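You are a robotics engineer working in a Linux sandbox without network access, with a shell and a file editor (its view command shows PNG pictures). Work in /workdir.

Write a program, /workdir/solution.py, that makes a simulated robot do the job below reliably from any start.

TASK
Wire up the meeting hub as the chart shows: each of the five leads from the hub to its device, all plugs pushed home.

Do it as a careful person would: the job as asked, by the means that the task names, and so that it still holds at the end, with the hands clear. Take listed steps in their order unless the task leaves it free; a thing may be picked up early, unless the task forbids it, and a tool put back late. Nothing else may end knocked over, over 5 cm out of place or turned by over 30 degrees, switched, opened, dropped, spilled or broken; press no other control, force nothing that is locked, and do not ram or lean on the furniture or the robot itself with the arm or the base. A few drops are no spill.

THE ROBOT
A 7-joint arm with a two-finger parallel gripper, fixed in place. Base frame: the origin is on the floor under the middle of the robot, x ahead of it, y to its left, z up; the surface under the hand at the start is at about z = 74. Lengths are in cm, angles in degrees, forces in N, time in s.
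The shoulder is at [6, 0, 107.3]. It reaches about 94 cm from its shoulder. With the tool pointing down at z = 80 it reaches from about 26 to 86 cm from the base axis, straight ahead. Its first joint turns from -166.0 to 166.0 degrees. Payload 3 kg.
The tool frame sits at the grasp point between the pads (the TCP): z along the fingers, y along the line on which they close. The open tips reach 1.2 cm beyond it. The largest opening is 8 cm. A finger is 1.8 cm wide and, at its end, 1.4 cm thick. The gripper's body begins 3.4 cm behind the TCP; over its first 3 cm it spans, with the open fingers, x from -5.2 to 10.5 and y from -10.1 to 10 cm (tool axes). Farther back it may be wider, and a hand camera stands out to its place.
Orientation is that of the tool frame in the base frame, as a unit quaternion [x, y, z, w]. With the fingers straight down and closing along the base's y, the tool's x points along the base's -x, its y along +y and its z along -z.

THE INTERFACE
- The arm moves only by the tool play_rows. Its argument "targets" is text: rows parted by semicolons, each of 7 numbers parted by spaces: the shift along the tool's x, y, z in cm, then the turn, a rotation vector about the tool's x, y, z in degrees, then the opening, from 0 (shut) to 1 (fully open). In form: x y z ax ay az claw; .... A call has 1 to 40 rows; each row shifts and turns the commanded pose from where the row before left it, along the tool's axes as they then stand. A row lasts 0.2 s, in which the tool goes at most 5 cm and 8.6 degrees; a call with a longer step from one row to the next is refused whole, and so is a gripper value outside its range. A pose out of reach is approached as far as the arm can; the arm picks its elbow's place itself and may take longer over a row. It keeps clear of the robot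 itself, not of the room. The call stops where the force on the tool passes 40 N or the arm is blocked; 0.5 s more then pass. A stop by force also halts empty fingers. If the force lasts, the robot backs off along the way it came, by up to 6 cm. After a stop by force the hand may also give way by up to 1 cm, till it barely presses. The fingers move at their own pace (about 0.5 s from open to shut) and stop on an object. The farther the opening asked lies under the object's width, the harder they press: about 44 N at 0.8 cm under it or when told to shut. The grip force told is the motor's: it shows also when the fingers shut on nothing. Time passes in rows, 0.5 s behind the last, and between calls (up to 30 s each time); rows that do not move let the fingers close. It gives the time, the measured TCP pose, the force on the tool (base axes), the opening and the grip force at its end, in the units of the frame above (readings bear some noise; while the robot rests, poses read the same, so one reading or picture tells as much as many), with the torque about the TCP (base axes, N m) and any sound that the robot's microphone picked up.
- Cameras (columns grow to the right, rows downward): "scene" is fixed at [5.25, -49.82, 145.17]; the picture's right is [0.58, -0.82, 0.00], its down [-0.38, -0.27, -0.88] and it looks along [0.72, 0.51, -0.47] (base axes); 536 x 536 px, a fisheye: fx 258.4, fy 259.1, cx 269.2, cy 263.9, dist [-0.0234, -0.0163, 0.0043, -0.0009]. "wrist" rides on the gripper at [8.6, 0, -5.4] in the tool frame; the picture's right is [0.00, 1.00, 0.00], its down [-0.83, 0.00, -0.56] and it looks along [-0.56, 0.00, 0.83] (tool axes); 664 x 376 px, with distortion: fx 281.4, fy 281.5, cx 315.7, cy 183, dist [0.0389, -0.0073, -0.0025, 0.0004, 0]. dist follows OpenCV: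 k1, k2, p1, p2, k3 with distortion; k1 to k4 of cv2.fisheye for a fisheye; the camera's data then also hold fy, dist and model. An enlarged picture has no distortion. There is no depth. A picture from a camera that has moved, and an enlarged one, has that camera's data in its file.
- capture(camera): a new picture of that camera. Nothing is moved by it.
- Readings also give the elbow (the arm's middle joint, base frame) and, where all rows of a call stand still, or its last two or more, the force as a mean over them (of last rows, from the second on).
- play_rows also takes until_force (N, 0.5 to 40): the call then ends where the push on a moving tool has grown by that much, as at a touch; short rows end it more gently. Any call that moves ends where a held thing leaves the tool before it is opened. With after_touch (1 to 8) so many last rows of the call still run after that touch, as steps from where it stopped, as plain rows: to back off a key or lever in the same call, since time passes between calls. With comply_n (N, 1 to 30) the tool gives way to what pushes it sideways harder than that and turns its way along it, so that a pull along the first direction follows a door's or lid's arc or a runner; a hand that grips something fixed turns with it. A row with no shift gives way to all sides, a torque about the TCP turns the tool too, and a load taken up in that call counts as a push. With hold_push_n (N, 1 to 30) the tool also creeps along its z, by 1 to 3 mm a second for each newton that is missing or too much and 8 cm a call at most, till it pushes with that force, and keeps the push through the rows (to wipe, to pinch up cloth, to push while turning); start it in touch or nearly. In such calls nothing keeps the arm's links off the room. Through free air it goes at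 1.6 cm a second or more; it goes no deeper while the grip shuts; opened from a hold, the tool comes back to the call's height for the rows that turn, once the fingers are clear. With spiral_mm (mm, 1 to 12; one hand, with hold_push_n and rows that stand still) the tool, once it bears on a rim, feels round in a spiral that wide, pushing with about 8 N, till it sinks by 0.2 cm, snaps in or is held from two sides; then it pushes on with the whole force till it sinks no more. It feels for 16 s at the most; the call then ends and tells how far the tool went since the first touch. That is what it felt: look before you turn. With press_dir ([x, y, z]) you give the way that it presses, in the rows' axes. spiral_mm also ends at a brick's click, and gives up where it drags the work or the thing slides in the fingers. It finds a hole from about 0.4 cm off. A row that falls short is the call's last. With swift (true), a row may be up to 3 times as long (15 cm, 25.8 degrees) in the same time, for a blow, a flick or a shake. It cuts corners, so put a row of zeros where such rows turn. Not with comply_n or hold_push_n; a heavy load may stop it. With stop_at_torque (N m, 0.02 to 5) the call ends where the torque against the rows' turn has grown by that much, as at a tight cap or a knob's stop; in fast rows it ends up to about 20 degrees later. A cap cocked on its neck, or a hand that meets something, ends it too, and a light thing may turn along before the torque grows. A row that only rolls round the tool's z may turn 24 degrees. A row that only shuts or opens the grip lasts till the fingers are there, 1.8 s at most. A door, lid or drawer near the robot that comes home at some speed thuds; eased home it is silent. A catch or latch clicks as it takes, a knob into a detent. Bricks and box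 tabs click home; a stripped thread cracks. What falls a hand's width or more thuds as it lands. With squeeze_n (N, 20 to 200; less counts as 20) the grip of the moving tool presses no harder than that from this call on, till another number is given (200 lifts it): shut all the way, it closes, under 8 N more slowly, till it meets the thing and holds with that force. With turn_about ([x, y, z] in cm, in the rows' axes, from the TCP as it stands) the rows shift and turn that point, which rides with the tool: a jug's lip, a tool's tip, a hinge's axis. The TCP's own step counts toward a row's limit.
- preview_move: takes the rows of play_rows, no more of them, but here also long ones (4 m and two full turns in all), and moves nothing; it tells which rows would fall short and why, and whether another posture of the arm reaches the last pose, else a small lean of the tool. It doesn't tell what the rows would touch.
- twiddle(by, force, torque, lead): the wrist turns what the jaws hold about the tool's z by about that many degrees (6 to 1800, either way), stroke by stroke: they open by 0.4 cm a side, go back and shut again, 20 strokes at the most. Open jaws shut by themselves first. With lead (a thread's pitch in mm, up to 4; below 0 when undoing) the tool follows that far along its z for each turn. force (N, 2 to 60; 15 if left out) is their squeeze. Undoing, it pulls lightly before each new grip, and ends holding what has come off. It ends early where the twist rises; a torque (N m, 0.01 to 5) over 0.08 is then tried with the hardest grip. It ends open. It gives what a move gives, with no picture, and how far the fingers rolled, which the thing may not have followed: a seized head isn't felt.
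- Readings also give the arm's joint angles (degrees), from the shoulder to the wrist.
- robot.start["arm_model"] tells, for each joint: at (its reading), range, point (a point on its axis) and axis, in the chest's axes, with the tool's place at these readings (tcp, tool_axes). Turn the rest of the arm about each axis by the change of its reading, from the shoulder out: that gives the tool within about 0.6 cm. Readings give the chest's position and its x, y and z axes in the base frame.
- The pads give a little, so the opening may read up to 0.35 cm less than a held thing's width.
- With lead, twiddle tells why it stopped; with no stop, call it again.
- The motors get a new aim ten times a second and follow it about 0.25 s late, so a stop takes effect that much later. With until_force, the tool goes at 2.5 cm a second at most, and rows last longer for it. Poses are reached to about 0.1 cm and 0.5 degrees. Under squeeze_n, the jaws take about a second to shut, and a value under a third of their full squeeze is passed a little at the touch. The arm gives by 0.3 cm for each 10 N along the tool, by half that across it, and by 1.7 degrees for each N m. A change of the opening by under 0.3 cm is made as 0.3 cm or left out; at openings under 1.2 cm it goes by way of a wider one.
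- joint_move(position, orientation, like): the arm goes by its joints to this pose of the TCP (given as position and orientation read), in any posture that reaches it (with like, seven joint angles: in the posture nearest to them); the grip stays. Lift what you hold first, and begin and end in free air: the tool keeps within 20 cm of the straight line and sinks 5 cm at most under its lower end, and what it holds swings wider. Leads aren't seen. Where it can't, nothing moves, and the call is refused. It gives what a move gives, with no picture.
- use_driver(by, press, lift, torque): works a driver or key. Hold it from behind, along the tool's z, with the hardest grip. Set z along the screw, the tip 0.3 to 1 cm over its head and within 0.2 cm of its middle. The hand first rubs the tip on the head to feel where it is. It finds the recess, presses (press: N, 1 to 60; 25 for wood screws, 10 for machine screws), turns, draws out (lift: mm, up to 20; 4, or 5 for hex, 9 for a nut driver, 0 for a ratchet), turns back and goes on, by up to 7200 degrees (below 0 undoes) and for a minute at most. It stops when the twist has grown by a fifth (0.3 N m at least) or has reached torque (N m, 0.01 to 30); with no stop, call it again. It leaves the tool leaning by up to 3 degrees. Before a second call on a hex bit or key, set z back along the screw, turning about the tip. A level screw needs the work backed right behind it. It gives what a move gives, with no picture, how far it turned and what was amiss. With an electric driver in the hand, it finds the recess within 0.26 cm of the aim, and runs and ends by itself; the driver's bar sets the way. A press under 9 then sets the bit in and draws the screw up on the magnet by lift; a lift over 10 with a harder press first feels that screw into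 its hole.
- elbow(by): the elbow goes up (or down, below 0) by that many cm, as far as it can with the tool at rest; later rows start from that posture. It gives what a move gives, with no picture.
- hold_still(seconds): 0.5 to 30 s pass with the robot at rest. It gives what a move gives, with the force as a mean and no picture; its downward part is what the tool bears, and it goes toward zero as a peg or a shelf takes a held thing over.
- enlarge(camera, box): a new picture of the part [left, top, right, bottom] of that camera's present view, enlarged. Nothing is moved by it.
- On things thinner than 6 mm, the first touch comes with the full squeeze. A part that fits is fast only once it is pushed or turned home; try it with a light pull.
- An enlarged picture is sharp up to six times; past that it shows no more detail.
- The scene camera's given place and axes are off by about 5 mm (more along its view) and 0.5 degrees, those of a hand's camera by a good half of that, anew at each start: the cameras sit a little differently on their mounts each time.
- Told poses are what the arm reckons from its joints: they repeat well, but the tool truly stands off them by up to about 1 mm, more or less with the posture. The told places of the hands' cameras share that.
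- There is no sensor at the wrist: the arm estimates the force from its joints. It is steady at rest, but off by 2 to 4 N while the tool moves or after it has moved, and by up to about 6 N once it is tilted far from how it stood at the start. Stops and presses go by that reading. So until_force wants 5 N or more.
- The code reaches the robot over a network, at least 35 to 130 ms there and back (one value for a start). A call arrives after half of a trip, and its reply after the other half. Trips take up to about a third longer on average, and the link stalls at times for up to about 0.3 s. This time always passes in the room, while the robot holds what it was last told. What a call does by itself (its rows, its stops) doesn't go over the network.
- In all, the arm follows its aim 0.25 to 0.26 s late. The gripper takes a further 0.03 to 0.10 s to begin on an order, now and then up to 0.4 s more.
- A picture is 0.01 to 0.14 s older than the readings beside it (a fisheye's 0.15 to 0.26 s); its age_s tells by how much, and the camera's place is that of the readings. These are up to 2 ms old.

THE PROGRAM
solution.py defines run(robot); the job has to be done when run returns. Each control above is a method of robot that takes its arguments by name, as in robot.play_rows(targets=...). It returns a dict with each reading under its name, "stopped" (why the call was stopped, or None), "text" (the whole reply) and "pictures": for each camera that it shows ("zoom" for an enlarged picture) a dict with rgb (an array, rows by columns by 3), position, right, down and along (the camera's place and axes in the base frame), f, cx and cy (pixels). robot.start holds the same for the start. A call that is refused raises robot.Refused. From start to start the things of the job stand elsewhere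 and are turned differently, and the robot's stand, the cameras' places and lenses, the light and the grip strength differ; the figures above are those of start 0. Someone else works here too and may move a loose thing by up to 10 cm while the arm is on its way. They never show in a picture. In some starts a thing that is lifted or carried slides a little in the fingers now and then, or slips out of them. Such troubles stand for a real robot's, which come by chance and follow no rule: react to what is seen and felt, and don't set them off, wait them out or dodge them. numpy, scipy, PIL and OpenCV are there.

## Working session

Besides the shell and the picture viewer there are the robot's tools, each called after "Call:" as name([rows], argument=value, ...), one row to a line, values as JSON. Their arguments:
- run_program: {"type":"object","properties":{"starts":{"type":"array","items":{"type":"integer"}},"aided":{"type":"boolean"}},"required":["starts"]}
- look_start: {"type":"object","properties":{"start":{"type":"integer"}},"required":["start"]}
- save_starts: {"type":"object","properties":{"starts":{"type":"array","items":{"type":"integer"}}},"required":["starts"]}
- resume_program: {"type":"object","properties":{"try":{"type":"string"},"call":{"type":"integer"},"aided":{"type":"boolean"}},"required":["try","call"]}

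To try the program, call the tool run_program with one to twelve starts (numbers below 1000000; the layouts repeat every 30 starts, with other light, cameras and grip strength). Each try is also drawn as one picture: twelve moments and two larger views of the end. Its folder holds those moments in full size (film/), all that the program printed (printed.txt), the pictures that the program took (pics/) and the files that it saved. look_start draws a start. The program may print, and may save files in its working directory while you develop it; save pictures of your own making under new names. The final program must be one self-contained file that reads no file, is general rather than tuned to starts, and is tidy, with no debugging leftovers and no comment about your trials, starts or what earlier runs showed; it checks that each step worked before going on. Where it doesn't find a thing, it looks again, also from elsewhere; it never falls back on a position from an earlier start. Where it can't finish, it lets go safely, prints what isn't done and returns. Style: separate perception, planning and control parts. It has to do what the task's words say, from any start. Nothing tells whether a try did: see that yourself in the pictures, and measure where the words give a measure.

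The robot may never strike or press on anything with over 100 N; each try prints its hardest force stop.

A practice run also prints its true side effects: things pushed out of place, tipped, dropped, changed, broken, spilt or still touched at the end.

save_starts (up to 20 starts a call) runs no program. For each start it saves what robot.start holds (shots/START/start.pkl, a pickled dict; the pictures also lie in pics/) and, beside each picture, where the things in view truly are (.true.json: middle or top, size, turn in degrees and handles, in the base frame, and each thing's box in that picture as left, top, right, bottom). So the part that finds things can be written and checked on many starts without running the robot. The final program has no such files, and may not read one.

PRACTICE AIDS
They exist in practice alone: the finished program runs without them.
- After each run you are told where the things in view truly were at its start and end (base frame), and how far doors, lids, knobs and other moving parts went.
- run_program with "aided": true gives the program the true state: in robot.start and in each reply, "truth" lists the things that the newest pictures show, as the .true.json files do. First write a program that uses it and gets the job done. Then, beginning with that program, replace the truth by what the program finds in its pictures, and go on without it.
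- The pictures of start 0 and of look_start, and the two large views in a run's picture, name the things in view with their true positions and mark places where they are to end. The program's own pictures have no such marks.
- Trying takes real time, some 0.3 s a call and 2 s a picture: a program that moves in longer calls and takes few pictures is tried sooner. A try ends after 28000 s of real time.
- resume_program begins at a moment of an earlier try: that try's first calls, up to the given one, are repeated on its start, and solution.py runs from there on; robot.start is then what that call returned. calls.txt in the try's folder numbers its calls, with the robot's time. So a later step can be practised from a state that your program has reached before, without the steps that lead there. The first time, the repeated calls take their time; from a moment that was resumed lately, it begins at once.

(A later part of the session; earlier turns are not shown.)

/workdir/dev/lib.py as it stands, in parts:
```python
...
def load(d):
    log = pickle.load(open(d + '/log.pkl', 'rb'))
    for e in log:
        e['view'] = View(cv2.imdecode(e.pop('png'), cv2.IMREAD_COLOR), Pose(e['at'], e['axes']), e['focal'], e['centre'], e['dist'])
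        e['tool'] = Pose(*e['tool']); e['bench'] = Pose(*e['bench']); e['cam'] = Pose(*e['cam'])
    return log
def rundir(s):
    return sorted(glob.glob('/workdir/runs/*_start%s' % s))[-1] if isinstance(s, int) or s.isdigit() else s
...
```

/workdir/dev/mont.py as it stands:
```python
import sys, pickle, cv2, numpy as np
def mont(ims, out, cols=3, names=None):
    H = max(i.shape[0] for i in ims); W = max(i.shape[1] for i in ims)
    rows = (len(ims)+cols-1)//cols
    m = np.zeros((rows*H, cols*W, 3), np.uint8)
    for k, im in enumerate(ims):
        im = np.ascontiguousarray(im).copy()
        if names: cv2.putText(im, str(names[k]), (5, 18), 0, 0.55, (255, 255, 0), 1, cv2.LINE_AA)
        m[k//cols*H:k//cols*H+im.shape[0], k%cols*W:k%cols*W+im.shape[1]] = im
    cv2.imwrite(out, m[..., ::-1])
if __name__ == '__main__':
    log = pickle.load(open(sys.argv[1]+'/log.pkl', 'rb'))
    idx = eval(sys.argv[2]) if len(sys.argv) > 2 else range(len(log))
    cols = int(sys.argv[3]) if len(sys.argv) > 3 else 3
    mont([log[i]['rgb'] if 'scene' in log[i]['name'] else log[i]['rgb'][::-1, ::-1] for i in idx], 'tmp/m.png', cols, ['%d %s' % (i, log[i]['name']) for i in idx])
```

```bash
cd /workdir && ls -la . src dev && cat src/a_head.py && cat src/b_sockets.py
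```

```text
.:
total 60
drwxr-xr-x  9 agent agent  4096 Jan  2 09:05 .
drwxr-xr-x 22 root  root   4096 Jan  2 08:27 ..
drwxr-xr-x  2 agent agent  4096 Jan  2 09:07 dev
drwxr-xr-x  2 agent agent  4096 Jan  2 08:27 pics
drwxr-xr-x 20 agent agent  4096 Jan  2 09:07 runs
drwxr-xr-x 38 agent agent  4096 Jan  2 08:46 shots
-rw-r--r--  1 agent agent 23788 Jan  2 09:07 solution.py
drwxr-xr-x  2 agent agent  4096 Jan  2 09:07 src
drwxr-xr-x  3 agent agent  4096 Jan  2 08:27 start0
drwxr-xr-x  2 agent agent  4096 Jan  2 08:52 tmp

dev:
total 68
drwxr-xr-x 2 agent agent 4096 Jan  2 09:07 .
drwxr-xr-x 9 agent agent 4096 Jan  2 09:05 ..
-rw-r--r-- 1 agent agent 2554 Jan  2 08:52 ba0.py
-rw-r--r-- 1 agent agent 2463 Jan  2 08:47 base.py
-rw-r--r-- 1 agent agent 1126 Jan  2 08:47 e1.py
-rw-r--r-- 1 agent agent 1437 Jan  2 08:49 e2.py
-rw-r--r-- 1 agent agent 2389 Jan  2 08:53 e3.py
-rw-r--r-- 1 agent agent  384 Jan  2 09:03 e4.py
-rw-r--r-- 1 agent agent 2954 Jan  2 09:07 e5.py
-rw-r--r-- 1 agent agent 1411 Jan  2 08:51 geo.py
-rw-r--r-- 1 agent agent  672 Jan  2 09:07 lib.py
-rw-r--r-- 1 agent agent 1108 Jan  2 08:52 m1.py
-rw-r--r-- 1 agent agent  453 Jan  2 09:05 m2.py
-rw-r--r-- 1 agent agent  896 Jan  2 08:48 mont.py
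-rw-r--r-- 1 agent agent  595 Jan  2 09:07 show.py
-rw-r--r-- 1 agent agent  568 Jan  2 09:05 t1.py
-rw-r--r-- 1 agent agent 1913 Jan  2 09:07 tail.py

src:
total 36
drwxr-xr-x 2 agent agent 4096 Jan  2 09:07 .
drwxr-xr-x 9 agent agent 4096 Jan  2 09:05 ..
-rw-r--r-- 1 agent agent 6335 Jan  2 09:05 a_head.py
-rw-r--r-- 1 agent agent 8255 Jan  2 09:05 b_sockets.py
-rw-r--r-- 1 agent agent 4331 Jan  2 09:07 f_control.py
"""Wire up the meeting hub as its chart shows.

Lengths are in cm, angles in degrees, forces in N. Once the row of sockets has been found, all
poses are in the bench frame: x into the sockets (0 on their faces), y to the left, z up from
the table top.

Parts: geometry, perception, planning, control, and the job that ties them together.
"""
from dataclasses import dataclass, field, replace

import cv2
import numpy as np
from scipy import ndimage, sparse
from scipy.optimize import least_squares, linear_sum_assignment
from scipy.sparse.csgraph import dijkstra
from scipy.spatial import ConvexHull
from scipy.spatial.transform import Rotation


@dataclass(frozen=True)
class PlugKind:
    width: float
    height: float
    tip: float          # length of the metal tip
    hole: tuple         # width and height of the socket's hole


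JACK = PlugKind(1.2, 1.2, 1.4, (0.47, 0.47))
USB = PlugKind(1.7, 1.0, 0.9, (1.32, 0.57))
NETWORK = PlugKind(1.5, 1.3, 1.3, (1.29, 0.90))
LEADS = {"red": JACK, "orange": JACK, "green": JACK, "white": USB, "yellow": NETWORK}
COLOURS = list(LEADS)

BODY_LENGTH = 3.0       # a plug's moulded body
SLEEVE_LENGTH = 1.0     # the cone between body and cord
CORD_WIDTH = 0.45
PLATE = (2.8, 2.0)      # the light plate round a socket
SOCKET_HEIGHT = 3.1     # above the table
TABLE_Z = 74.0          # in the base frame, roughly

X, Y, Z = np.eye(3)


class Trouble(Exception):
    """A step did not work."""


# ======================================================================================
# Geometry
# ======================================================================================

def turn(axis, degrees):
    return Rotation.from_rotvec(np.radians(degrees) * np.asarray(axis, float)).as_matrix()


def direction(heading):
    return turn(Z, heading) @ X


def heading_of(vector):
    return float(np.degrees(np.arctan2(vector[1], vector[0])))


def wrapped(degrees):
    return (degrees + 180.0) % 360.0 - 180.0


def hand_axes(heading, lean, roll=0.0):
    """Tool axes with the fingers down, tipped forward by `lean`, the camera behind them."""
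    return turn(Z, heading) @ turn(X, roll) @ turn(Y, -lean) @ np.diag([-1.0, 1.0, -1.0])


@dataclass(frozen=True)
class Pose:
    at: np.ndarray = field(default_factory=lambda: np.zeros(3))
    axes: np.ndarray = field(default_factory=lambda: np.eye(3))

    def __matmul__(self, other):
        return Pose(self.place(other.at), self.axes @ other.axes)

    def inverse(self):
        return Pose(-self.axes.T @ self.at, self.axes.T)

    def place(self, points):
        """Points given in this pose's own axes, in its parent frame."""
        return np.asarray(points, float) @ self.axes.T + self.at

    def local(self, points):
        return (np.asarray(points, float) - self.at) @ self.axes

    def shifted(self, by):
        return Pose(self.at + np.asarray(by, float), self.axes)


def small_pose(numbers):
    """A pose from three shifts and a rotation vector in degrees."""
    return Pose(np.array(numbers[:3], float),
                Rotation.from_rotvec(numbers[3:6], degrees=True).as_matrix())


@dataclass
class View:
    """A picture with its camera; the camera's axes are right, down and along."""
    rgb: np.ndarray
    camera: Pose
    focal: np.ndarray
    centre: np.ndarray
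    distortion: np.ndarray

    @staticmethod
    def of(picture):
        axes = np.array([picture["right"], picture["down"], picture["along"]], float).T
        return View(np.asarray(picture["rgb"]),
                    Pose(np.array(picture["position"], float),
                         Rotation.from_matrix(axes).as_matrix()),
                    np.array([picture["f"], picture.get("fy", picture["f"])], float),
                    np.array([picture["cx"], picture["cy"]], float),
                    np.array(picture.get("dist", np.zeros(5)), float))

    @property
    def grey(self):
        return self.rgb.astype(np.float32).mean(axis=2)

    def project(self, points):
        """Pixels of points; those beside or behind the camera land far outside the picture."""
        q = self.camera.local(points)
        depth = np.maximum(q[..., 2], 1e-3)
        x, y = np.clip(q[..., 0] / depth, -1.8, 1.8), np.clip(q[..., 1] / depth, -1.8, 1.8)
        k1, k2, p1, p2, k3 = self.distortion
        r2 = x * x + y * y
        gain = 1 + r2 * (k1 + r2 * (k2 + r2 * k3))
        bent = np.stack([x * gain + 2 * p1 * x * y + p2 * (r2 + 2 * x * x),
                         y * gain + 2 * p2 * x * y + p1 * (r2 + 2 * y * y)], axis=-1)
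        return np.where(q[..., 2:] > 1e-3, bent * self.focal + self.centre, -1e4)

    def sees(self, points, margin=2):
        pixels, size = self.project(points), np.array(self.rgb.shape[1::-1])
        return np.all((pixels >= margin) & (pixels <= size - 1 - margin), axis=-1)

    def rays(self, pixels):
        matrix = np.array([[self.focal[0], 0, self.centre[0]], [0, self.focal[1], self.centre[1]],
                           [0, 0, 1]])
        flat = cv2.undistortPoints(np.asarray(pixels, float).reshape(-1, 1, 2), matrix,
                                   self.distortion).reshape(-1, 2)
        return np.column_stack([flat, np.ones(len(flat))]) @ self.camera.axes.T

    def hit(self, pixels, point, normal):
        """Where the pixels' rays meet a plane."""
        rays = self.rays(pixels)
        reach = (np.asarray(point) - self.camera.at) @ normal / (rays @ normal)
        return self.camera.at + rays * reach[:, None]

    def sample(self, image, points):
        """Values of an image of this view at a two-dimensional array of points."""
        return sample_pixels(image, self.project(points))


def sample_pixels(image, pixels):
    pixels = pixels.astype(np.float32)
    return cv2.remap(image, pixels[..., 0], pixels[..., 1], cv2.INTER_LINEAR,
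                     borderMode=cv2.BORDER_REPLICATE)


def patch(centre, right, down, size, step):
    """A grid of points on a rectangle, laid out like a picture's pixels."""
    across, along = (np.arange(-s / 2 + step / 2, s / 2, step) for s in size)
    return centre + across[None, :, None] * right + along[:, None, None] * down


def rectangle(centre, right, down, size):
    signs = np.array([[-1, -1], [1, -1], [1, 1], [-1, 1]]) * np.array(size) / 2
    return centre + signs[:, :1] * right + signs[:, 1:] * down


# ======================================================================================
# Perception: sockets, camera mount and chart
# ======================================================================================

def ordered_corners(quad):
    """Corners of a level quadrilateral in a hand picture, which stands on its head:
    top left, top right, bottom right and bottom left as a person facing it would name them."""
    quad = quad[np.argsort(np.arctan2(*(quad - quad.mean(axis=0)).T[::-1]))]
    sides = np.roll(quad, -1, axis=0) - quad
    return np.roll(quad, -int(np.argmin(sides[:, 0] / np.linalg.norm(sides, axis=1))), axis=0)


def holed_quadrilaterals(mask, least_area):
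    """Corners of the four-sided blobs of a mask that have holes in them."""
    contours, tree = cv2.findContours(mask.astype(np.uint8), cv2.RETR_CCOMP,
                                      cv2.CHAIN_APPROX_NONE)
    for contour, (_, _, child, parent) in zip(contours, tree[0] if contours else []):
        area = cv2.contourArea(contour)
        if parent >= 0 or child < 0 or area < least_area:
            continue
        hull = cv2.convexHull(contour)
        if len(hull) < 4:
            continue
        quad = cv2.approxPolyN(hull, 4).reshape(-1, 2).astype(np.float32)
        if len(quad) == 4 and area > 0.85 * cv2.contourArea(quad):
            yield ordered_corners(quad)


def find_plates(view, table_z):
    """Rough poses of the socket plates in a view; a pose's x points into the socket."""
    grey, plates = cv2.GaussianBlur(view.grey, (0, 0), 0.7), []
    middle = table_z + SOCKET_HEIGHT
    for level in (35, 45, 58, 75, 95, 120, 150, 185):
        for quad in holed_quadrilaterals(grey > level, 80):
            top = view.hit(quad[:2], Z * (middle + PLATE[1] / 2), Z)
            foot = view.hit(quad[:1:-1], Z * (middle - PLATE[1] / 2), Z)
            left, right = (top + foot) / 2
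            centre, across = (left + right) / 2, left - right
            if (abs(np.linalg.norm(across) - PLATE[0]) < 0.5
                    and np.linalg.norm((top - foot).mean(axis=0)[:2]) < 0.9
                    and view.camera.local(centre)[2] > 0
                    and all(np.linalg.norm(centre - p.at) > 1.5 for p in plates)):
                plates.append(Pose(centre, turn(Z, heading_of(across) - 90)))
    return plates


def line_up(plates):
    """The plates that stand in one row, from left to right, merged and turned with the row."""
    places, best = np.array([p.at for p in plates]).reshape(-1, 3), []
    headings = np.array([heading_of(p.axes[:, 0]) for p in plates])
    for first in places:
        for second in places[np.linalg.norm(places - first, axis=1) > 8]:
            heading = heading_of(second - first) - 90
            members = np.flatnonzero((np.abs((places - first) @ direction(heading)) < 1.2)
                                     & (np.abs(wrapped(headings - heading)) < 25))
            if len(members) > len(best):
                best, rough = members, heading
    if len(best) == 0:
        return []
    axes = row_axes(places[best], rough)
    places = places[best][np.argsort(-places[best] @ axes[:, 1])]
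    gaps = np.flatnonzero(np.linalg.norm(np.diff(places, axis=0), axis=1) > 2.5)
    return [Pose(group.mean(axis=0), axes) for group in np.split(places, gaps + 1)]


def row_axes(places, rough_heading):
    """Level axes whose y runs along the line through the places."""
    local = places @ turn(Z, rough_heading)
    slope = np.polyfit(local[:, 1], local[:, 0], 1)[0]
    return turn(Z, rough_heading - np.degrees(np.arctan(slope)))


def edge_offsets(image, pixels, normals, reach):
    """How far along each normal the image falls most steeply, and how steeply."""
    steps = np.arange(-reach - 1, reach + 1.01, 0.5)
    profile = sample_pixels(image, pixels[:, None] + steps[None, :, None] * normals[:, None])
    fall = -ndimage.gaussian_filter1d(profile, 2.0, axis=1, order=1, mode="nearest")
    peak = np.argmax(fall[:, 2:-2], axis=1) + 2
    before, at, after = (fall[np.arange(len(peak)), peak + k] for k in (-1, 0, 1))
    shift = np.clip((before - after) / np.minimum(2 * (before - 2 * at + after), -1e-9), -1, 1)
    return steps[peak] + 0.5 * shift, at


def fit_outline(view, image, outline, start, spread, reaches):
    """Move a model until its outline lies on the falling edges of an image.

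    `outline(numbers)` gives a function that places the outline's points for any numbers, and
    the outward normals in the picture. `spread` tells how far the numbers may be from `start`,
    `reaches` how many pixels each round searches. Gives the numbers and the share of the
    outline that was found.
    """
    numbers = start = np.array(start, float)
    for reach in reaches:
        points, normals = outline(numbers)
        pixels = view.project(points(numbers))
        offsets, steepness = edge_offsets(image, pixels, normals, reach)
        good = view.sees(points(numbers)) & (steepness > 0.3 * np.percentile(steepness, 70))
        edges = pixels + offsets[:, None] * normals

        def misses(trial):
            return ((view.project(points(trial)) - edges) * normals).sum(axis=1)[good]

        numbers = least_squares(lambda trial: np.r_[misses(trial), (trial - start) / spread],
                                numbers, loss="cauchy", f_scale=max(0.7, reach / 6),
                                x_scale=spread).x
    return numbers, float((np.abs(misses(numbers)) < 1.5).sum() / len(good))


def outward_normals(tangents, pixels):
    normals = tangents[:, ::-1] * [1, -1] / np.linalg.norm(tangents, axis=1, keepdims=True)
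    return normals * np.sign((normals * (pixels - pixels.mean(axis=0))).sum(axis=1))[:, None]


def fit_plate(view, guess, doubt=0.5):
    """The exact pose of the plate near `guess` (within `doubt`), or None if it isn't seen."""
    corners = rectangle(guess.at, -guess.axes[:, 1], -Z, PLATE)
    shares = np.linspace(0.1, 0.9, 12)[:, None]
    sides = list(zip(corners, np.roll(corners, -1, axis=0)))
    rim = np.vstack([a + shares * (b - a) for a, b in sides])
    tangents = np.vstack([np.tile(view.project(b) - view.project(a), (len(shares), 1))
                          for a, b in sides])
    normals = outward_normals(tangents, view.project(rim))
    if not view.sees(corners).all():
        return None
    reach = max(4.0, 0.7 * doubt * view.focal[0] / view.camera.local(guess.at)[2])
    shift, share = fit_outline(view, view.grey, lambda _: (lambda s: rim + s, normals),
                               np.zeros(3), np.full(3, doubt), (reach, max(3, reach / 3), 3))
    return guess.shifted(shift) if share > 0.7 else None


def measure_plate(view, guess, table_z):
    """Find the plate that stands near `guess` and measure it exactly; None if it isn't seen."""
    near = [p for p in find_plates(view, table_z) if np.linalg.norm(p.at - guess.at) < 2.0]
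    return fit_plate(view, Pose(near[0].at, guess.axes), 0.3) if near else None


def hole_kind(view, plate):
    """The kind of plug that fits a plate's hole."""
    step = 0.02
    grey = view.sample(view.grey, patch(plate.at, -plate.axes[:, 1], -Z, (2.2, 1.5), step))
    dark = grey < (np.percentile(grey, 1) + np.median(grey)) / 2
    size = np.array([dark.sum(axis=1).max(), dark.sum(axis=0).max()]) * step
    return min(LEADS.values(), key=lambda kind: np.linalg.norm(size - kind.hole))


def calibrate_mount(sightings, places):
    """How the hand camera truly sits, relative to its told pose.

    A sighting is (told camera pose, number of a plate, its middle as that camera saw it).
    Gives the correction and the typical miss in cm.
    """
    def misses(numbers):
        mount, plates = small_pose(numbers), numbers[6:].reshape(-1, 3)
        result = []
        for camera, index, seen in sightings:
            q = (camera @ mount).local(plates[index])
            result += list(q[:2] - seen[:2] * q[2] / seen[2])
        return np.array(result)

    spread = np.array([0.3, 0.3, 0.4, 0.4, 0.4, 0.4])
    numbers = least_squares(lambda n: np.r_[misses(n) / 0.03, n[:6] / spread],
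                            np.r_[np.zeros(6), np.ravel(places)], loss="soft_l1").x
    return small_pose(numbers), float(np.median(np.abs(misses(numbers))))
```

```bash
cd /workdir && cat src/f_control.py dev/e5.py dev/tail.py dev/lib.py dev/show.py
```

```text
# ======================================================================================
# Control
# ======================================================================================

class Arm:
    """Moves the robot and takes its pictures, in the bench frame."""

    FULL_OPENING = 8.0
    ROW_TURN = 7.5
    ROWS_A_CALL = 40

    def __init__(self, robot):
        self.robot = robot
        self.reading = robot.start
        self.bench = Pose()             # the bench frame in the base frame
        self.mount = Pose()             # the true camera in the told camera's axes
        self.aim = self.pose            # the commanded pose
        self.opening = self.width       # the commanded opening
        self.sounds = []
        self.lens = View.of(robot.start["pictures"]["wrist"])
        self.told_camera = self.pose.inverse() @ self.lens.camera

    @property
    def pose(self):
        return self.bench.inverse() @ Pose(
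            np.array(self.reading["position"], float),
            Rotation.from_quat(self.reading["orientation"]).as_matrix())

    @property
    def width(self):
        return float(self.reading["gripper_width"])

    @property
    def force(self):
        return np.array(self.reading["wrist_force"], float) @ self.bench.axes

    @property
    def camera_on_tool(self):
        return self.told_camera @ self.mount

    def move_bench(self, pose):
        """Make `pose`, given in the present bench frame, the new bench frame."""
        self.bench, self.aim = self.bench @ pose, pose.inverse() @ self.aim

    def look(self, at=None):
        """A picture from the hand camera; enlarged on the points `at` if there are any."""
        if at is None:
            picture = self.robot.capture(camera="wrist")["pictures"]["wrist"]
        else:
            pixels = replace(self.lens, camera=self.pose @ self.camera_on_tool).project(at)
            size = np.array(self.lens.rgb.shape[1::-1])
            low = np.clip(pixels.min(axis=0), 0, size - 40)
            high = np.clip(pixels.max(axis=0), low + 40, size)
            picture = self.robot.enlarge(camera="wrist",
                                         box=[int(v) for v in (*low, *high)])["pictures"]["zoom"]
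        view = View.of(picture)
        return replace(view, camera=self.bench.inverse() @ view.camera @ self.mount)

    def _rows(self, way, step):
        rows, pose = [], self.aim
        for goal in way:
            spin = Rotation.from_matrix(pose.axes.T @ goal.axes).as_rotvec(degrees=True)
            count = max(1, int(np.ceil(max(np.linalg.norm(goal.at - pose.at) / step,
                                           np.linalg.norm(spin) / self.ROW_TURN))))
            shift = (goal.at - pose.at) / count
            for _ in range(count):
                rows.append([*(shift @ pose.axes), *(spin / count)])
                pose = pose @ small_pose(rows[-1])
        return rows, pose

    def _text(self, rows):
        claw = float(np.clip(self.opening / self.FULL_OPENING, 0, 1))
        return "; ".join(" ".join(f"{v:.4f}" for v in (*row, claw)) for row in rows)

    def _take(self, reading):
        self.reading = reading
        self.sounds += [line for line in reading["text"].splitlines() if line.startswith("heard")]

    def play(self, way, step=4.0, rest=0, **options):
        """Go through poses, `step` cm a row, then `rest` rows. Tells why it stopped, or None."""
        rows, end = self._rows(way, step)
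        rows += [[0.0] * 6] * rest
        for first in range(0, len(rows), self.ROWS_A_CALL):
            self._take(self.robot.play_rows(
                targets=self._text(rows[first:first + self.ROWS_A_CALL]), **options))
            if self.reading["stopped"]:
                self.aim = self.pose
                return self.reading["stopped"]
        self.aim = end
        return None

    def move(self, *way, step=4.0, rest=1, **options):
        """Go through poses in free air; raises Trouble if the last one isn't reached."""
        stopped = self.play(way, step, rest, **options)
        if stopped or np.linalg.norm(self.pose.at - way[-1].at) > 0.8:
            self.aim = self.pose
            raise Trouble(stopped or "a pose was not reached")

    def grip(self, opening, **options):
        self.opening = opening
        self.play([], rest=3, **options)

def viewpoint(arm, target, axes, distance, beyond=6.0):
    camera = Pose(np.zeros(3), axes) @ arm.camera_on_tool
    sight = camera.axes @ turn(X, -beyond) @ Z
    return Pose(target - distance * sight - camera.at, axes)

def run(robot):
    arm = Arm(robot)
    first = np.clip(heading_of(arm.pose.at), 0, 50)
    plates = []
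    for az in first + np.array([0, -35, 35, -70, 70]):
        arm.move(Pose(44 * direction(az) + 102 * Z, hand_axes(az, 12)))
        for side in (-35, 0, 35):
            plates += find_plates(arm.look(rectangle(arm.pose.at + 22 * direction(az) + side * direction(az + 90) - 25 * Z, direction(az), direction(az + 90), (32, 44))), TABLE_Z)
        row = line_up(plates)
        note('az', az, len(row))
        if len(row) == 10: break
    middle = np.mean([p.at for p in row], axis=0)
    bench = Pose(np.r_[middle[:2], TABLE_Z], row[0].axes)
    arm.move_bench(bench)
    row = [bench.inverse() @ p for p in row]
    hub = row[2:7]; centre = hub[2].at
    sightings = []
    for heading, lean, roll, d in [(0, 8, 0, 26), (30, 8, 15, 26), (30, 26, -12, 22), (0, 26, 0, 20), (-30, 26, 12, 22), (-30, 8, -15, 26), (0, 15, 0, 20)]:
        arm.move(viewpoint(arm, centre, hand_axes(heading, lean, roll), d))
        view = arm.look(rectangle(centre, Y, Z, (23, 5)))
        for i, g in enumerate(hub):
            p = measure_plate(view, g, 0)
            if p: sightings.append((view.camera, i, view.camera.local(p.at)))
        note(heading, lean, len(sightings), arm.reading['joint angles'], arm.pose.at.round(1))
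    mount, miss = calibrate_mount(sightings, [p.at for p in hub])
    note('mount', mount.at.round(3), Rotation.from_matrix(mount.axes).as_rotvec(degrees=True).round(2), miss)
    arm.mount = mount
    tag('chart')
    arm.move(Pose(np.array([-20, centre[1], 22.]), hand_axes(0, 30)))
    arm.look()
    arm.look(rectangle(np.array([14, centre[1], 15.]), Y, Z, (62, 28)))
    tag('socket')
    for g in row:
        arm.move(viewpoint(arm, g.at, hand_axes(0, 20), 20, 8))
        view = arm.look(rectangle(g.at + 0.6 * Z, Y, Z, (7, 5)))
        p = measure_plate(view, g, 0)
        note(g.at.round(2), p and p.at.round(3), p and hole_kind(view, p), arm.reading['joint angles'])
        if g is row[0] or g is row[8] or g is row[1]: arm.look()
    tag('survey')
    for y in (-34, -17, 0, 16, 32):
        try: arm.move(Pose(np.array([-18, y, 21.]), hand_axes(0, -12)))
        except Trouble as t: note(arm.reading['text'])
        arm.look()
        note(arm.pose.at.round(1), arm.reading['joint angles'])
    tag('touch')
    for y in (-44, ):
        arm.opening = 0
        arm.move(Pose(np.array([-18, y, 12.]), hand_axes(0, 0)), Pose(np.array([-18, y, 1.8]), hand_axes(0, 0)))
        for k in range(12):
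            arm.move(arm.aim.shifted(-0.08 * Z))
            note('touch', arm.pose.at.round(2), arm.force.round(1))
            if arm.force[2] > 10: break
        arm.move(arm.aim.shifted(8 * Z))


# ---- development recorder (not part of the final program)
import pickle as _pickle, sys as _sys, traceback as _tb, time as _time
_LOG, _NOTES, _TAG, _STATE = [], open('notes.txt', 'w'), [''], {'calls': 0, 't': 0}
def note(*a):
    print('[%d %.0fs]' % (_STATE['calls'], _STATE['t']), *a, file=_NOTES, flush=True)
def tag(t): _TAG[0] = t
_look = Arm.look
def _logged_look(self, at=None):
    v = _look(self, at)
    _LOG.append(dict(png=cv2.imencode('.png', v.rgb)[1], at=v.camera.at, axes=v.camera.axes, focal=v.focal, centre=v.centre, dist=v.distortion,
                     name=_TAG[0] or _sys._getframe(1).f_code.co_name, tool=(self.pose.at, self.pose.axes), width=self.width, bench=(self.bench.at, self.bench.axes),
                     cam=(self.camera_on_tool.at, self.camera_on_tool.axes), truth=_STATE.get('truth'), call=_STATE['calls']))
    return v
Arm.look = _logged_look
class _Robot:
    def __init__(s, r): s._r = r; s.start = r.start; s.Refused = r.Refused
    def __getattr__(s, name):
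        f = getattr(s._r, name)
        def g(**k):
            _STATE['calls'] += 1
            r = f(**k)
            _STATE['t'] = r.get('t', _STATE['t'])
            if 'truth' in r: _STATE['truth'] = r['truth']
            if name not in ('capture', 'enlarge'):
                print(_STATE['calls'], name, {a: b for a, b in k.items() if a != 'targets'}, k.get('targets', '').count(';') + 1, '|', ' | '.join(l for l in r['text'].split('\n') if not l.startswith(('chest', 'elbow', 'orient', 'ft_'))), file=_CALLS, flush=True)
            return r
        return g
_CALLS = open('replies.txt', 'w')
_run = run
def run(robot):
    t0 = _time.time()
    try: _run(_Robot(robot))
    except Exception: note(_tb.format_exc()); print('CRASH', _tb.format_exc()[-300:])
    finally:
        _pickle.dump(_LOG, open('log.pkl', 'wb')); note('wall', round(_time.time() - t0), 'cpu', round(_time.process_time()))
import glob, sys, pickle, os
_ns = globals()
for _f in sorted(glob.glob('/workdir/src/*.py')):
    exec(compile(open(_f).read(), _f, 'exec'), _ns)
sys.path.insert(0, '/workdir/dev')
from mont import mont
def load(d):
    log = pickle.load(open(d + '/log.pkl', 'rb'))
    for e in log:
        e['view'] = View(cv2.imdecode(e.pop('png'), cv2.IMREAD_COLOR), Pose(e['at'], e['axes']), e['focal'], e['centre'], e['dist'])
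        e['tool'] = Pose(*e['tool']); e['bench'] = Pose(*e['bench']); e['cam'] = Pose(*e['cam'])
    return log
def rundir(s):
    return sorted(glob.glob('/workdir/runs/*_start%s' % s))[-1] if isinstance(s, int) or s.isdigit() else s
def note(*a): pass
from lib import *
log = load(rundir(sys.argv[1]))
if len(sys.argv) == 2: print(' '.join('%d:%s@%d' % (i, e['name'], e['call']) for i, e in enumerate(log)))
else:
    idx = eval(sys.argv[2]); idx = [i for i, e in enumerate(log) if e['name'] == idx] if isinstance(idx, str) else list(idx)
    sc = float(sys.argv[4]) if len(sys.argv) > 4 else 1
    mont([cv2.resize(log[i]['view'].rgb[::-1, ::-1], None, fx=sc, fy=sc, interpolation=cv2.INTER_AREA) for i in idx], '/workdir/tmp/m.png', int(sys.argv[3]) if len(sys.argv) > 3 else 3, ['%d %s @%d' % (i, log[i]['name'], log[i]['call']) for i in idx])
```

```bash
cd /workdir && cat runs/008_start143/notes.txt; echo ------; cat runs/008_start132/notes.txt; ls runs/008_start143
```

```text
[4 3s] az 0.0 10
[6 5s] 0 8 5 [23.0, 9.7, -17.1, 137.8, 4.0, 25.2, 2.9] [-10.2   3.1  16.1]
[8 7s] 30 8 10 [2.5, 17.3, -9.6, 123.3, 28.2, 45.9, -56.7] [-7.2 -4.9 15.7]
[10 9s] 30 26 15 [-28.5, 25.7, 39.5, 140.1, 57.0, -17.6, -88.4] [-9.6 -0.5 10.6]
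[12 12s] 0 26 20 [-6.2, 28.5, 24.3, 123.7, 102.3, -17.2, -93.9] [-8.2  3.1 10. ]
[14 14s] -30 26 25 [31.6, 26.5, -9.1, 125.4, 110.2, -10.9, -55.6] [-9.5  6.7 10.6]
[16 17s] -30 8 30 [81.0, 47.9, -69.0, 117.5, 35.5, 53.5, 22.7] [-7.2 11.1 15.7]
[18 19s] 0 15 35 [57.1, 30.5, -46.8, 130.7, 56.3, 21.1, -34.6] [-6.7  3.1 11.4]
[18 19s] mount [ 0.475 -0.302 -0.166] [ 0.14 -0.52  0.12] 0.014307348090003474
[23 25s] [4.000e-02 4.028e+01 3.100e+00] [-0.139 40.624  2.861] PlugKind(width=1.2, height=1.2, tip=1.4, hole=(0.47, 0.47)) [87.4, 56.9, -53.5, 102.2, 52.7, 33.3, 11.3]
[26 27s] [-0.03 25.33  3.1 ] [-0.131 25.612  2.83 ] PlugKind(width=1.2, height=1.2, tip=1.4, hole=(0.47, 0.47)) [82.9, 45.7, -52.4, 120.4, 61.3, 23.4, -10.9]
[29 29s] [ 0.   11.73  3.1 ] [-0.2   11.904  2.875] PlugKind(width=1.2, height=1.2, tip=1.4, hole=(0.47, 0.47)) [71.2, 37.4, -49.9, 129.1, 70.3, 18.2, -34.5]
[31 30s] [0.02 7.38 3.1 ] [-0.216  7.516  2.854] PlugKind(width=1.2, height=1.2, tip=1.4, hole=(0.47, 0.47)) [66.0, 35.3, -48.8, 130.5, 72.4, 17.5, -41.7]
[33 32s] [-0.03  3.02  3.1 ] [-0.152  3.107  2.828] PlugKind(width=1.2, height=1.2, tip=1.4, hole=(0.47, 0.47)) [61.9, 34.4, -49.3, 131.3, 75.3, 18.4, -49.1]
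[35 33s] [-0.01 -1.36  3.1 ] [-0.173 -1.282  2.825] PlugKind(width=1.7, height=1.0, tip=0.9, hole=(1.32, 0.57)) [56.5, 33.5, -48.8, 131.4, 76.8, 19.2, -55.6]
[37 35s] [ 0.   -5.71  3.1 ] [-0.175 -5.705  2.852] PlugKind(width=1.5, height=1.3, tip=1.3, hole=(1.29, 0.9)) [52.2, 34.0, -50.0, 130.9, 78.6, 21.6, -61.7]
[39 36s] [  0.   -16.28   3.1 ] [ -0.194 -16.367   2.841] PlugKind(width=1.2, height=1.2, tip=1.4, hole=(0.47, 0.47)) [40.0, 36.5, -51.3, 127.4, 79.7, 28.0, -73.0]
[41 39s] [-1.000e-02 -2.665e+01  3.100e+00] [ -0.198 -26.841   2.824] PlugKind(width=1.7, height=1.0, tip=0.9, hole=(1.32, 0.57)) [27.4, 41.4, -52.0, 120.2, 78.7, 35.6, -79.8]
[44 40s] [ 2.000e-02 -3.774e+01  3.100e+00] [ -0.164 -38.031   2.812] PlugKind(width=1.5, height=1.3, tip=1.3, hole=(1.29, 0.9)) [12.9, 48.5, -51.8, 108.3, 76.8, 44.2, -83.6]
[46 43s] [-17.9 -34.   21. ] [33.8, 44.4, -76.9, 115.3, 38.0, 68.7, -61.0]
[48 45s] [-18. -17.  21.] [66.3, 42.2, -89.0, 130.3, 40.1, 68.4, -48.1]
[50 47s] [-18.    0.1  21. ] [90.7, 45.4, -93.5, 133.9, 45.8, 72.7, -32.4]
[52 49s] [-18.1  16.   21. ] [102.0, 48.1, -89.5, 127.3, 51.2, 77.2, -15.9]
[54 51s] [-18.1  32.   21. ] [102.2, 51.4, -80.6, 111.6, 55.4, 81.5, 0.6]
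[56 58s] touch [-17.94 -44.     1.69] [ 0.7 -0.1  0.7]
[57 59s] touch [-17.94 -43.98   1.58] [1.3 0.  0.1]
[58 60s] touch [-17.94 -43.98   1.59] [1.1 0.  0.1]
[59 61s] touch [-17.95 -43.99   1.49] [ 1.2 -0.1  0. ]
[60 62s] touch [-17.94 -43.98   1.41] [1.4 0.8 1.3]
[61 63s] touch [-17.95 -43.98   1.29] [0.2 0.1 1.1]
[62 64s] touch [-17.94 -43.98   1.3 ] [0.2 0.2 1.1]
[63 65s] touch [-17.92 -43.99   1.19] [0.3 0.8 2.4]
[64 66s] touch [-17.92 -43.99   1.19] [-0.   1.2  4.1]
[65 67s] touch [-17.92 -43.98   1.19] [-0.5  2.   6.4]
[66 68s] touch [-17.92 -43.98   1.19] [-1.   2.7  8.5]
[67 69s] touch [-17.92 -43.98   1.19] [-1.1  2.7  8.6]
[68 70s] wall 45 cpu 3
------
[4 2s] az 50.0 10
[6 4s] 0 8 5 [64.5, 18.8, -10.1, 123.4, 3.5, 30.3, 8.0] [-10.    2.9  16.2]
[8 6s] 30 8 10 [42.9, 25.2, 0.1, 110.9, 23.3, 47.1, -46.8] [-7.1 -5.  15.8]
[10 8s] 30 26 15 [49.3, 26.6, 5.9, 132.7, 26.3, -8.6, -50.2] [-9.5 -0.7 10.6]
[12 10s] 0 26 20 [76.9, 30.8, -16.4, 125.9, 41.3, -0.4, -21.1] [-8.1  3.  10. ]
[14 12s] -30 26 25 [96.6, 34.3, -30.5, 126.0, 52.1, 0.1, 10.5] [-9.4  6.5 10.7]
[16 14s] -30 8 30 [110.3, 47.9, -55.1, 99.0, 25.4, 58.6, 33.4] [-7.  10.9 15.7]
[18 16s] 0 15 35 [91.8, 34.6, -36.1, 118.2, 41.3, 22.7, -18.2] [-6.7  2.9 11.5]
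[18 16s] mount [-0.18   0.115 -0.095] [ 0.3  -0.04 -0.44] 0.018371662979803638
[23 22s] [-2.000e-02  4.076e+01  3.100e+00] [-0.604 40.271  3.032] PlugKind(width=1.2, height=1.2, tip=1.4, hole=(0.47, 0.47)) [116.7, 62.3, -44.0, 79.1, 36.5, 39.0, 25.5]
[26 24s] [-2.000e-02  2.554e+01  3.100e+00] [-0.444 25.254  3.08 ] PlugKind(width=1.2, height=1.2, tip=1.4, hole=(0.47, 0.47)) [114.1, 48.8, -42.1, 104.2, 41.7, 25.3, 6.7]
[29 25s] [1.000e-02 1.177e+01 3.100e+00] [-0.272 11.603  3.151] PlugKind(width=1.2, height=1.2, tip=1.4, hole=(0.47, 0.47)) [102.9, 39.4, -37.5, 117.1, 47.3, 17.0, -12.6]
[31 27s] [0.02 7.37 3.1 ] [-0.256  7.19   3.134] PlugKind(width=1.2, height=1.2, tip=1.4, hole=(0.47, 0.47)) [97.6, 36.9, -35.3, 119.5, 48.7, 15.2, -18.8]
[33 28s] [0.04 2.91 3.1 ] [-0.142  2.788  3.095] PlugKind(width=1.2, height=1.2, tip=1.4, hole=(0.47, 0.47)) [92.9, 35.2, -34.2, 121.2, 51.7, 14.5, -26.2]
[35 29s] [ 0.01 -1.46  3.1 ] [-0.067 -1.608  3.069] PlugKind(width=1.7, height=1.0, tip=0.9, hole=(1.32, 0.57)) [86.9, 33.7, -32.0, 122.2, 53.2, 13.9, -32.4]
[37 30s] [-0.   -5.83  3.1 ] [-0.045 -5.993  3.073] PlugKind(width=1.5, height=1.3, tip=1.3, hole=(1.29, 0.9)) [80.9, 32.7, -30.1, 122.7, 54.6, 13.9, -38.5]
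[39 32s] [-1.000e-02 -1.645e+01  3.100e+00] [  0.073 -16.678   3.105] PlugKind(width=1.2, height=1.2, tip=1.4, hole=(0.47, 0.47)) [68.5, 32.8, -28.8, 120.7, 58.8, 17.1, -52.8]
[41 33s] [  0.   -26.82   3.1 ] [  0.215 -27.167   3.092] PlugKind(width=1.7, height=1.0, tip=0.9, hole=(1.32, 0.57)) [57.9, 35.6, -29.7, 115.3, 60.1, 23.0, -62.7]
[44 35s] [-3.000e-02 -3.778e+01  3.100e+00] [  0.375 -38.36    3.057] PlugKind(width=1.5, height=1.3, tip=1.3, hole=(1.29, 0.9)) [46.9, 41.3, -31.0, 105.4, 59.4, 30.9, -68.9]
[46 37s] [-18. -34.  21.] [68.0, 29.4, -55.4, 110.7, 20.2, 64.2, -40.8]
[48 39s] [-18. -17.  21.] [89.3, 17.7, -57.4, 122.6, 14.3, 60.3, -20.9]
[50 41s] [-18.   0.  21.] [104.5, 15.3, -54.2, 123.5, 15.8, 60.4, -3.5]
[52 43s] [-18.  16.  21.] [110.2, 21.8, -45.7, 113.9, 22.1, 63.8, 8.8]
[54 44s] [-18.1  32.   21. ] [111.4, 34.8, -38.2, 93.4, 28.6, 71.6, 19.7]
[56 51s] touch [-17.95 -43.98   1.59] [-0.6 -0.6  0.2]
[57 52s] touch [-17.95 -43.98   1.6 ] [-0.6 -0.6  0.3]
[58 53s] touch [-17.95 -43.98   1.5 ] [-0.6 -0.6  1. ]
[59 54s] touch [-17.95 -43.98   1.42] [-0.6 -0.2  0.3]
[60 55s] touch [-17.93 -43.98   1.32] [-0.8 -0.2  0.5]
[61 56s] touch [-17.96 -43.99   1.2 ] [-1.2 -0.7  0.5]
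[62 57s] touch [-17.95 -43.98   1.21] [-1.3 -0.7  0.5]
[63 58s] touch [-17.97 -43.99   1.12] [-1.3 -1.1  0.6]
[64 59s] touch [-17.95 -43.98   1.05] [-1.3 -1.1  0.5]
[65 60s] touch [-17.94 -43.97   1.04] [-1.1 -0.6  2.5]
[66 61s] touch [-17.94 -43.97   1.03] [-2.1  0.3  5.5]
[67 62s] touch [-17.94 -43.97   1.03] [-1.8  0.1  5.4]
[68 63s] wall 42 cpu 2
calls.txt
film
film.png
log.pkl
notes.txt
pics
printed.txt
replies.txt
solution.py
```

```bash
cd /workdir/dev && python show.py 143 && python show.py 143 "'survey'" 2 1
```

```text
0:run@2 1:run@3 2:run@4 3:run@6 4:run@8 5:run@10 6:run@12 7:run@14 8:run@16 9:run@18 10:chart@20 11:chart@21 12:socket@23 13:socket@24 14:socket@26 15:socket@27 16:socket@29 17:socket@31 18:socket@33 19:socket@35 20:socket@37 21:socket@39 22:socket@41 23:socket@42 24:socket@44 25:survey@46 26:survey@48 27:survey@50 28:survey@52 29:survey@54
```

View /workdir/tmp/m.png

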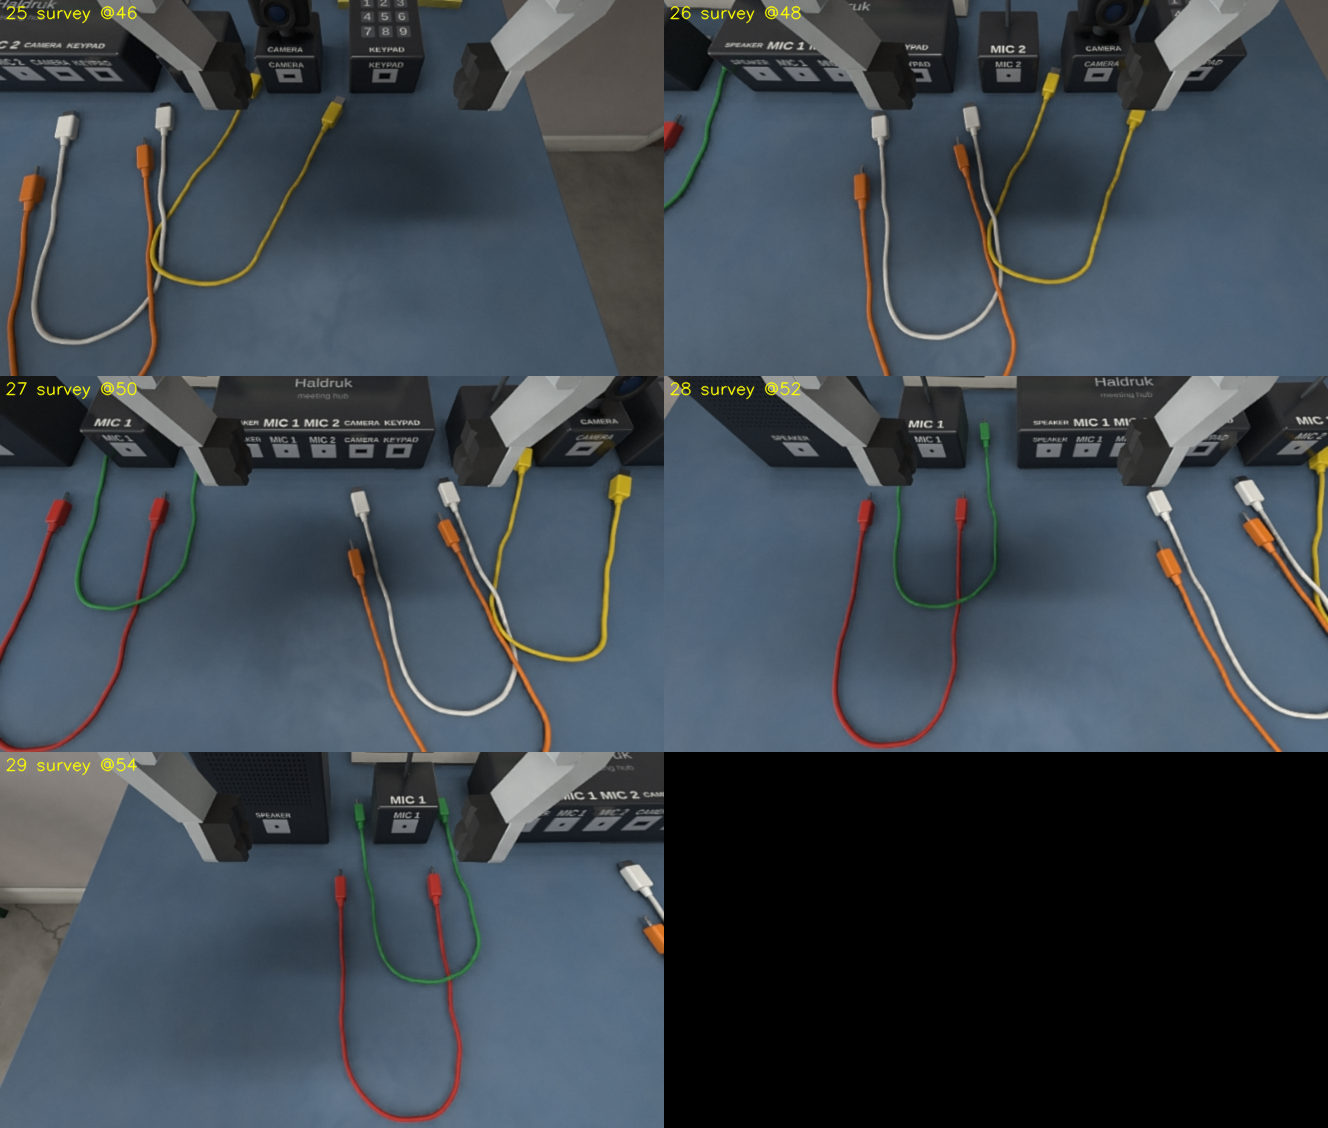

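```bash
cd /workdir/dev && python show.py 143 "[10,11,12,13,16,22]" 2 1; python -c "
from lib import *
log=load(rundir(143))
for i,e in enumerate(log): print(i,e['view'].rgb.shape[:2], e['view'].focal.round(0), end='; ')
"
```

```text
0 (377, 664) [659. 659.]; 1 (377, 664) [465. 465.]; 2 (377, 664) [659. 659.]; 3 (377, 664) [690. 690.]; 4 (377, 664) [794. 794.]; 5 (377, 664) [618. 618.]; 6 (377, 664) [540. 540.]; 7 (377, 664) [626. 626.]; 8 (377, 664) [794. 794.]; 9 (377, 664) [526. 526.]; 10 (376, 664) [281. 282.]; 11 (377, 664) [395. 395.]; 12 (377, 664) [1585. 1585.]; 13 (376, 664) [281. 282.]; 14 (377, 664) [1585. 1585.]; 15 (376, 664) [281. 282.]; 16 (377, 664) [1583. 1583.]; 17 (377, 664) [1583. 1583.]; 18 (377, 664) [1585. 1585.]; 19 (377, 664) [1585. 1585.]; 20 (377, 664) [1585. 1585.]; 21 (377, 664) [1583. 1583.]; 22 (377, 664) [1585. 1585.]; 23 (376, 664) [281. 282.]; 24 (377, 664) [1609. 1609.]; 25 (376, 664) [281. 282.]; 26 (376, 664) [281. 282.]; 27 (376, 664) [281. 282.]; 28 (376, 664) [281. 282.]; 29 (376, 664) [281. 282.]; 
```

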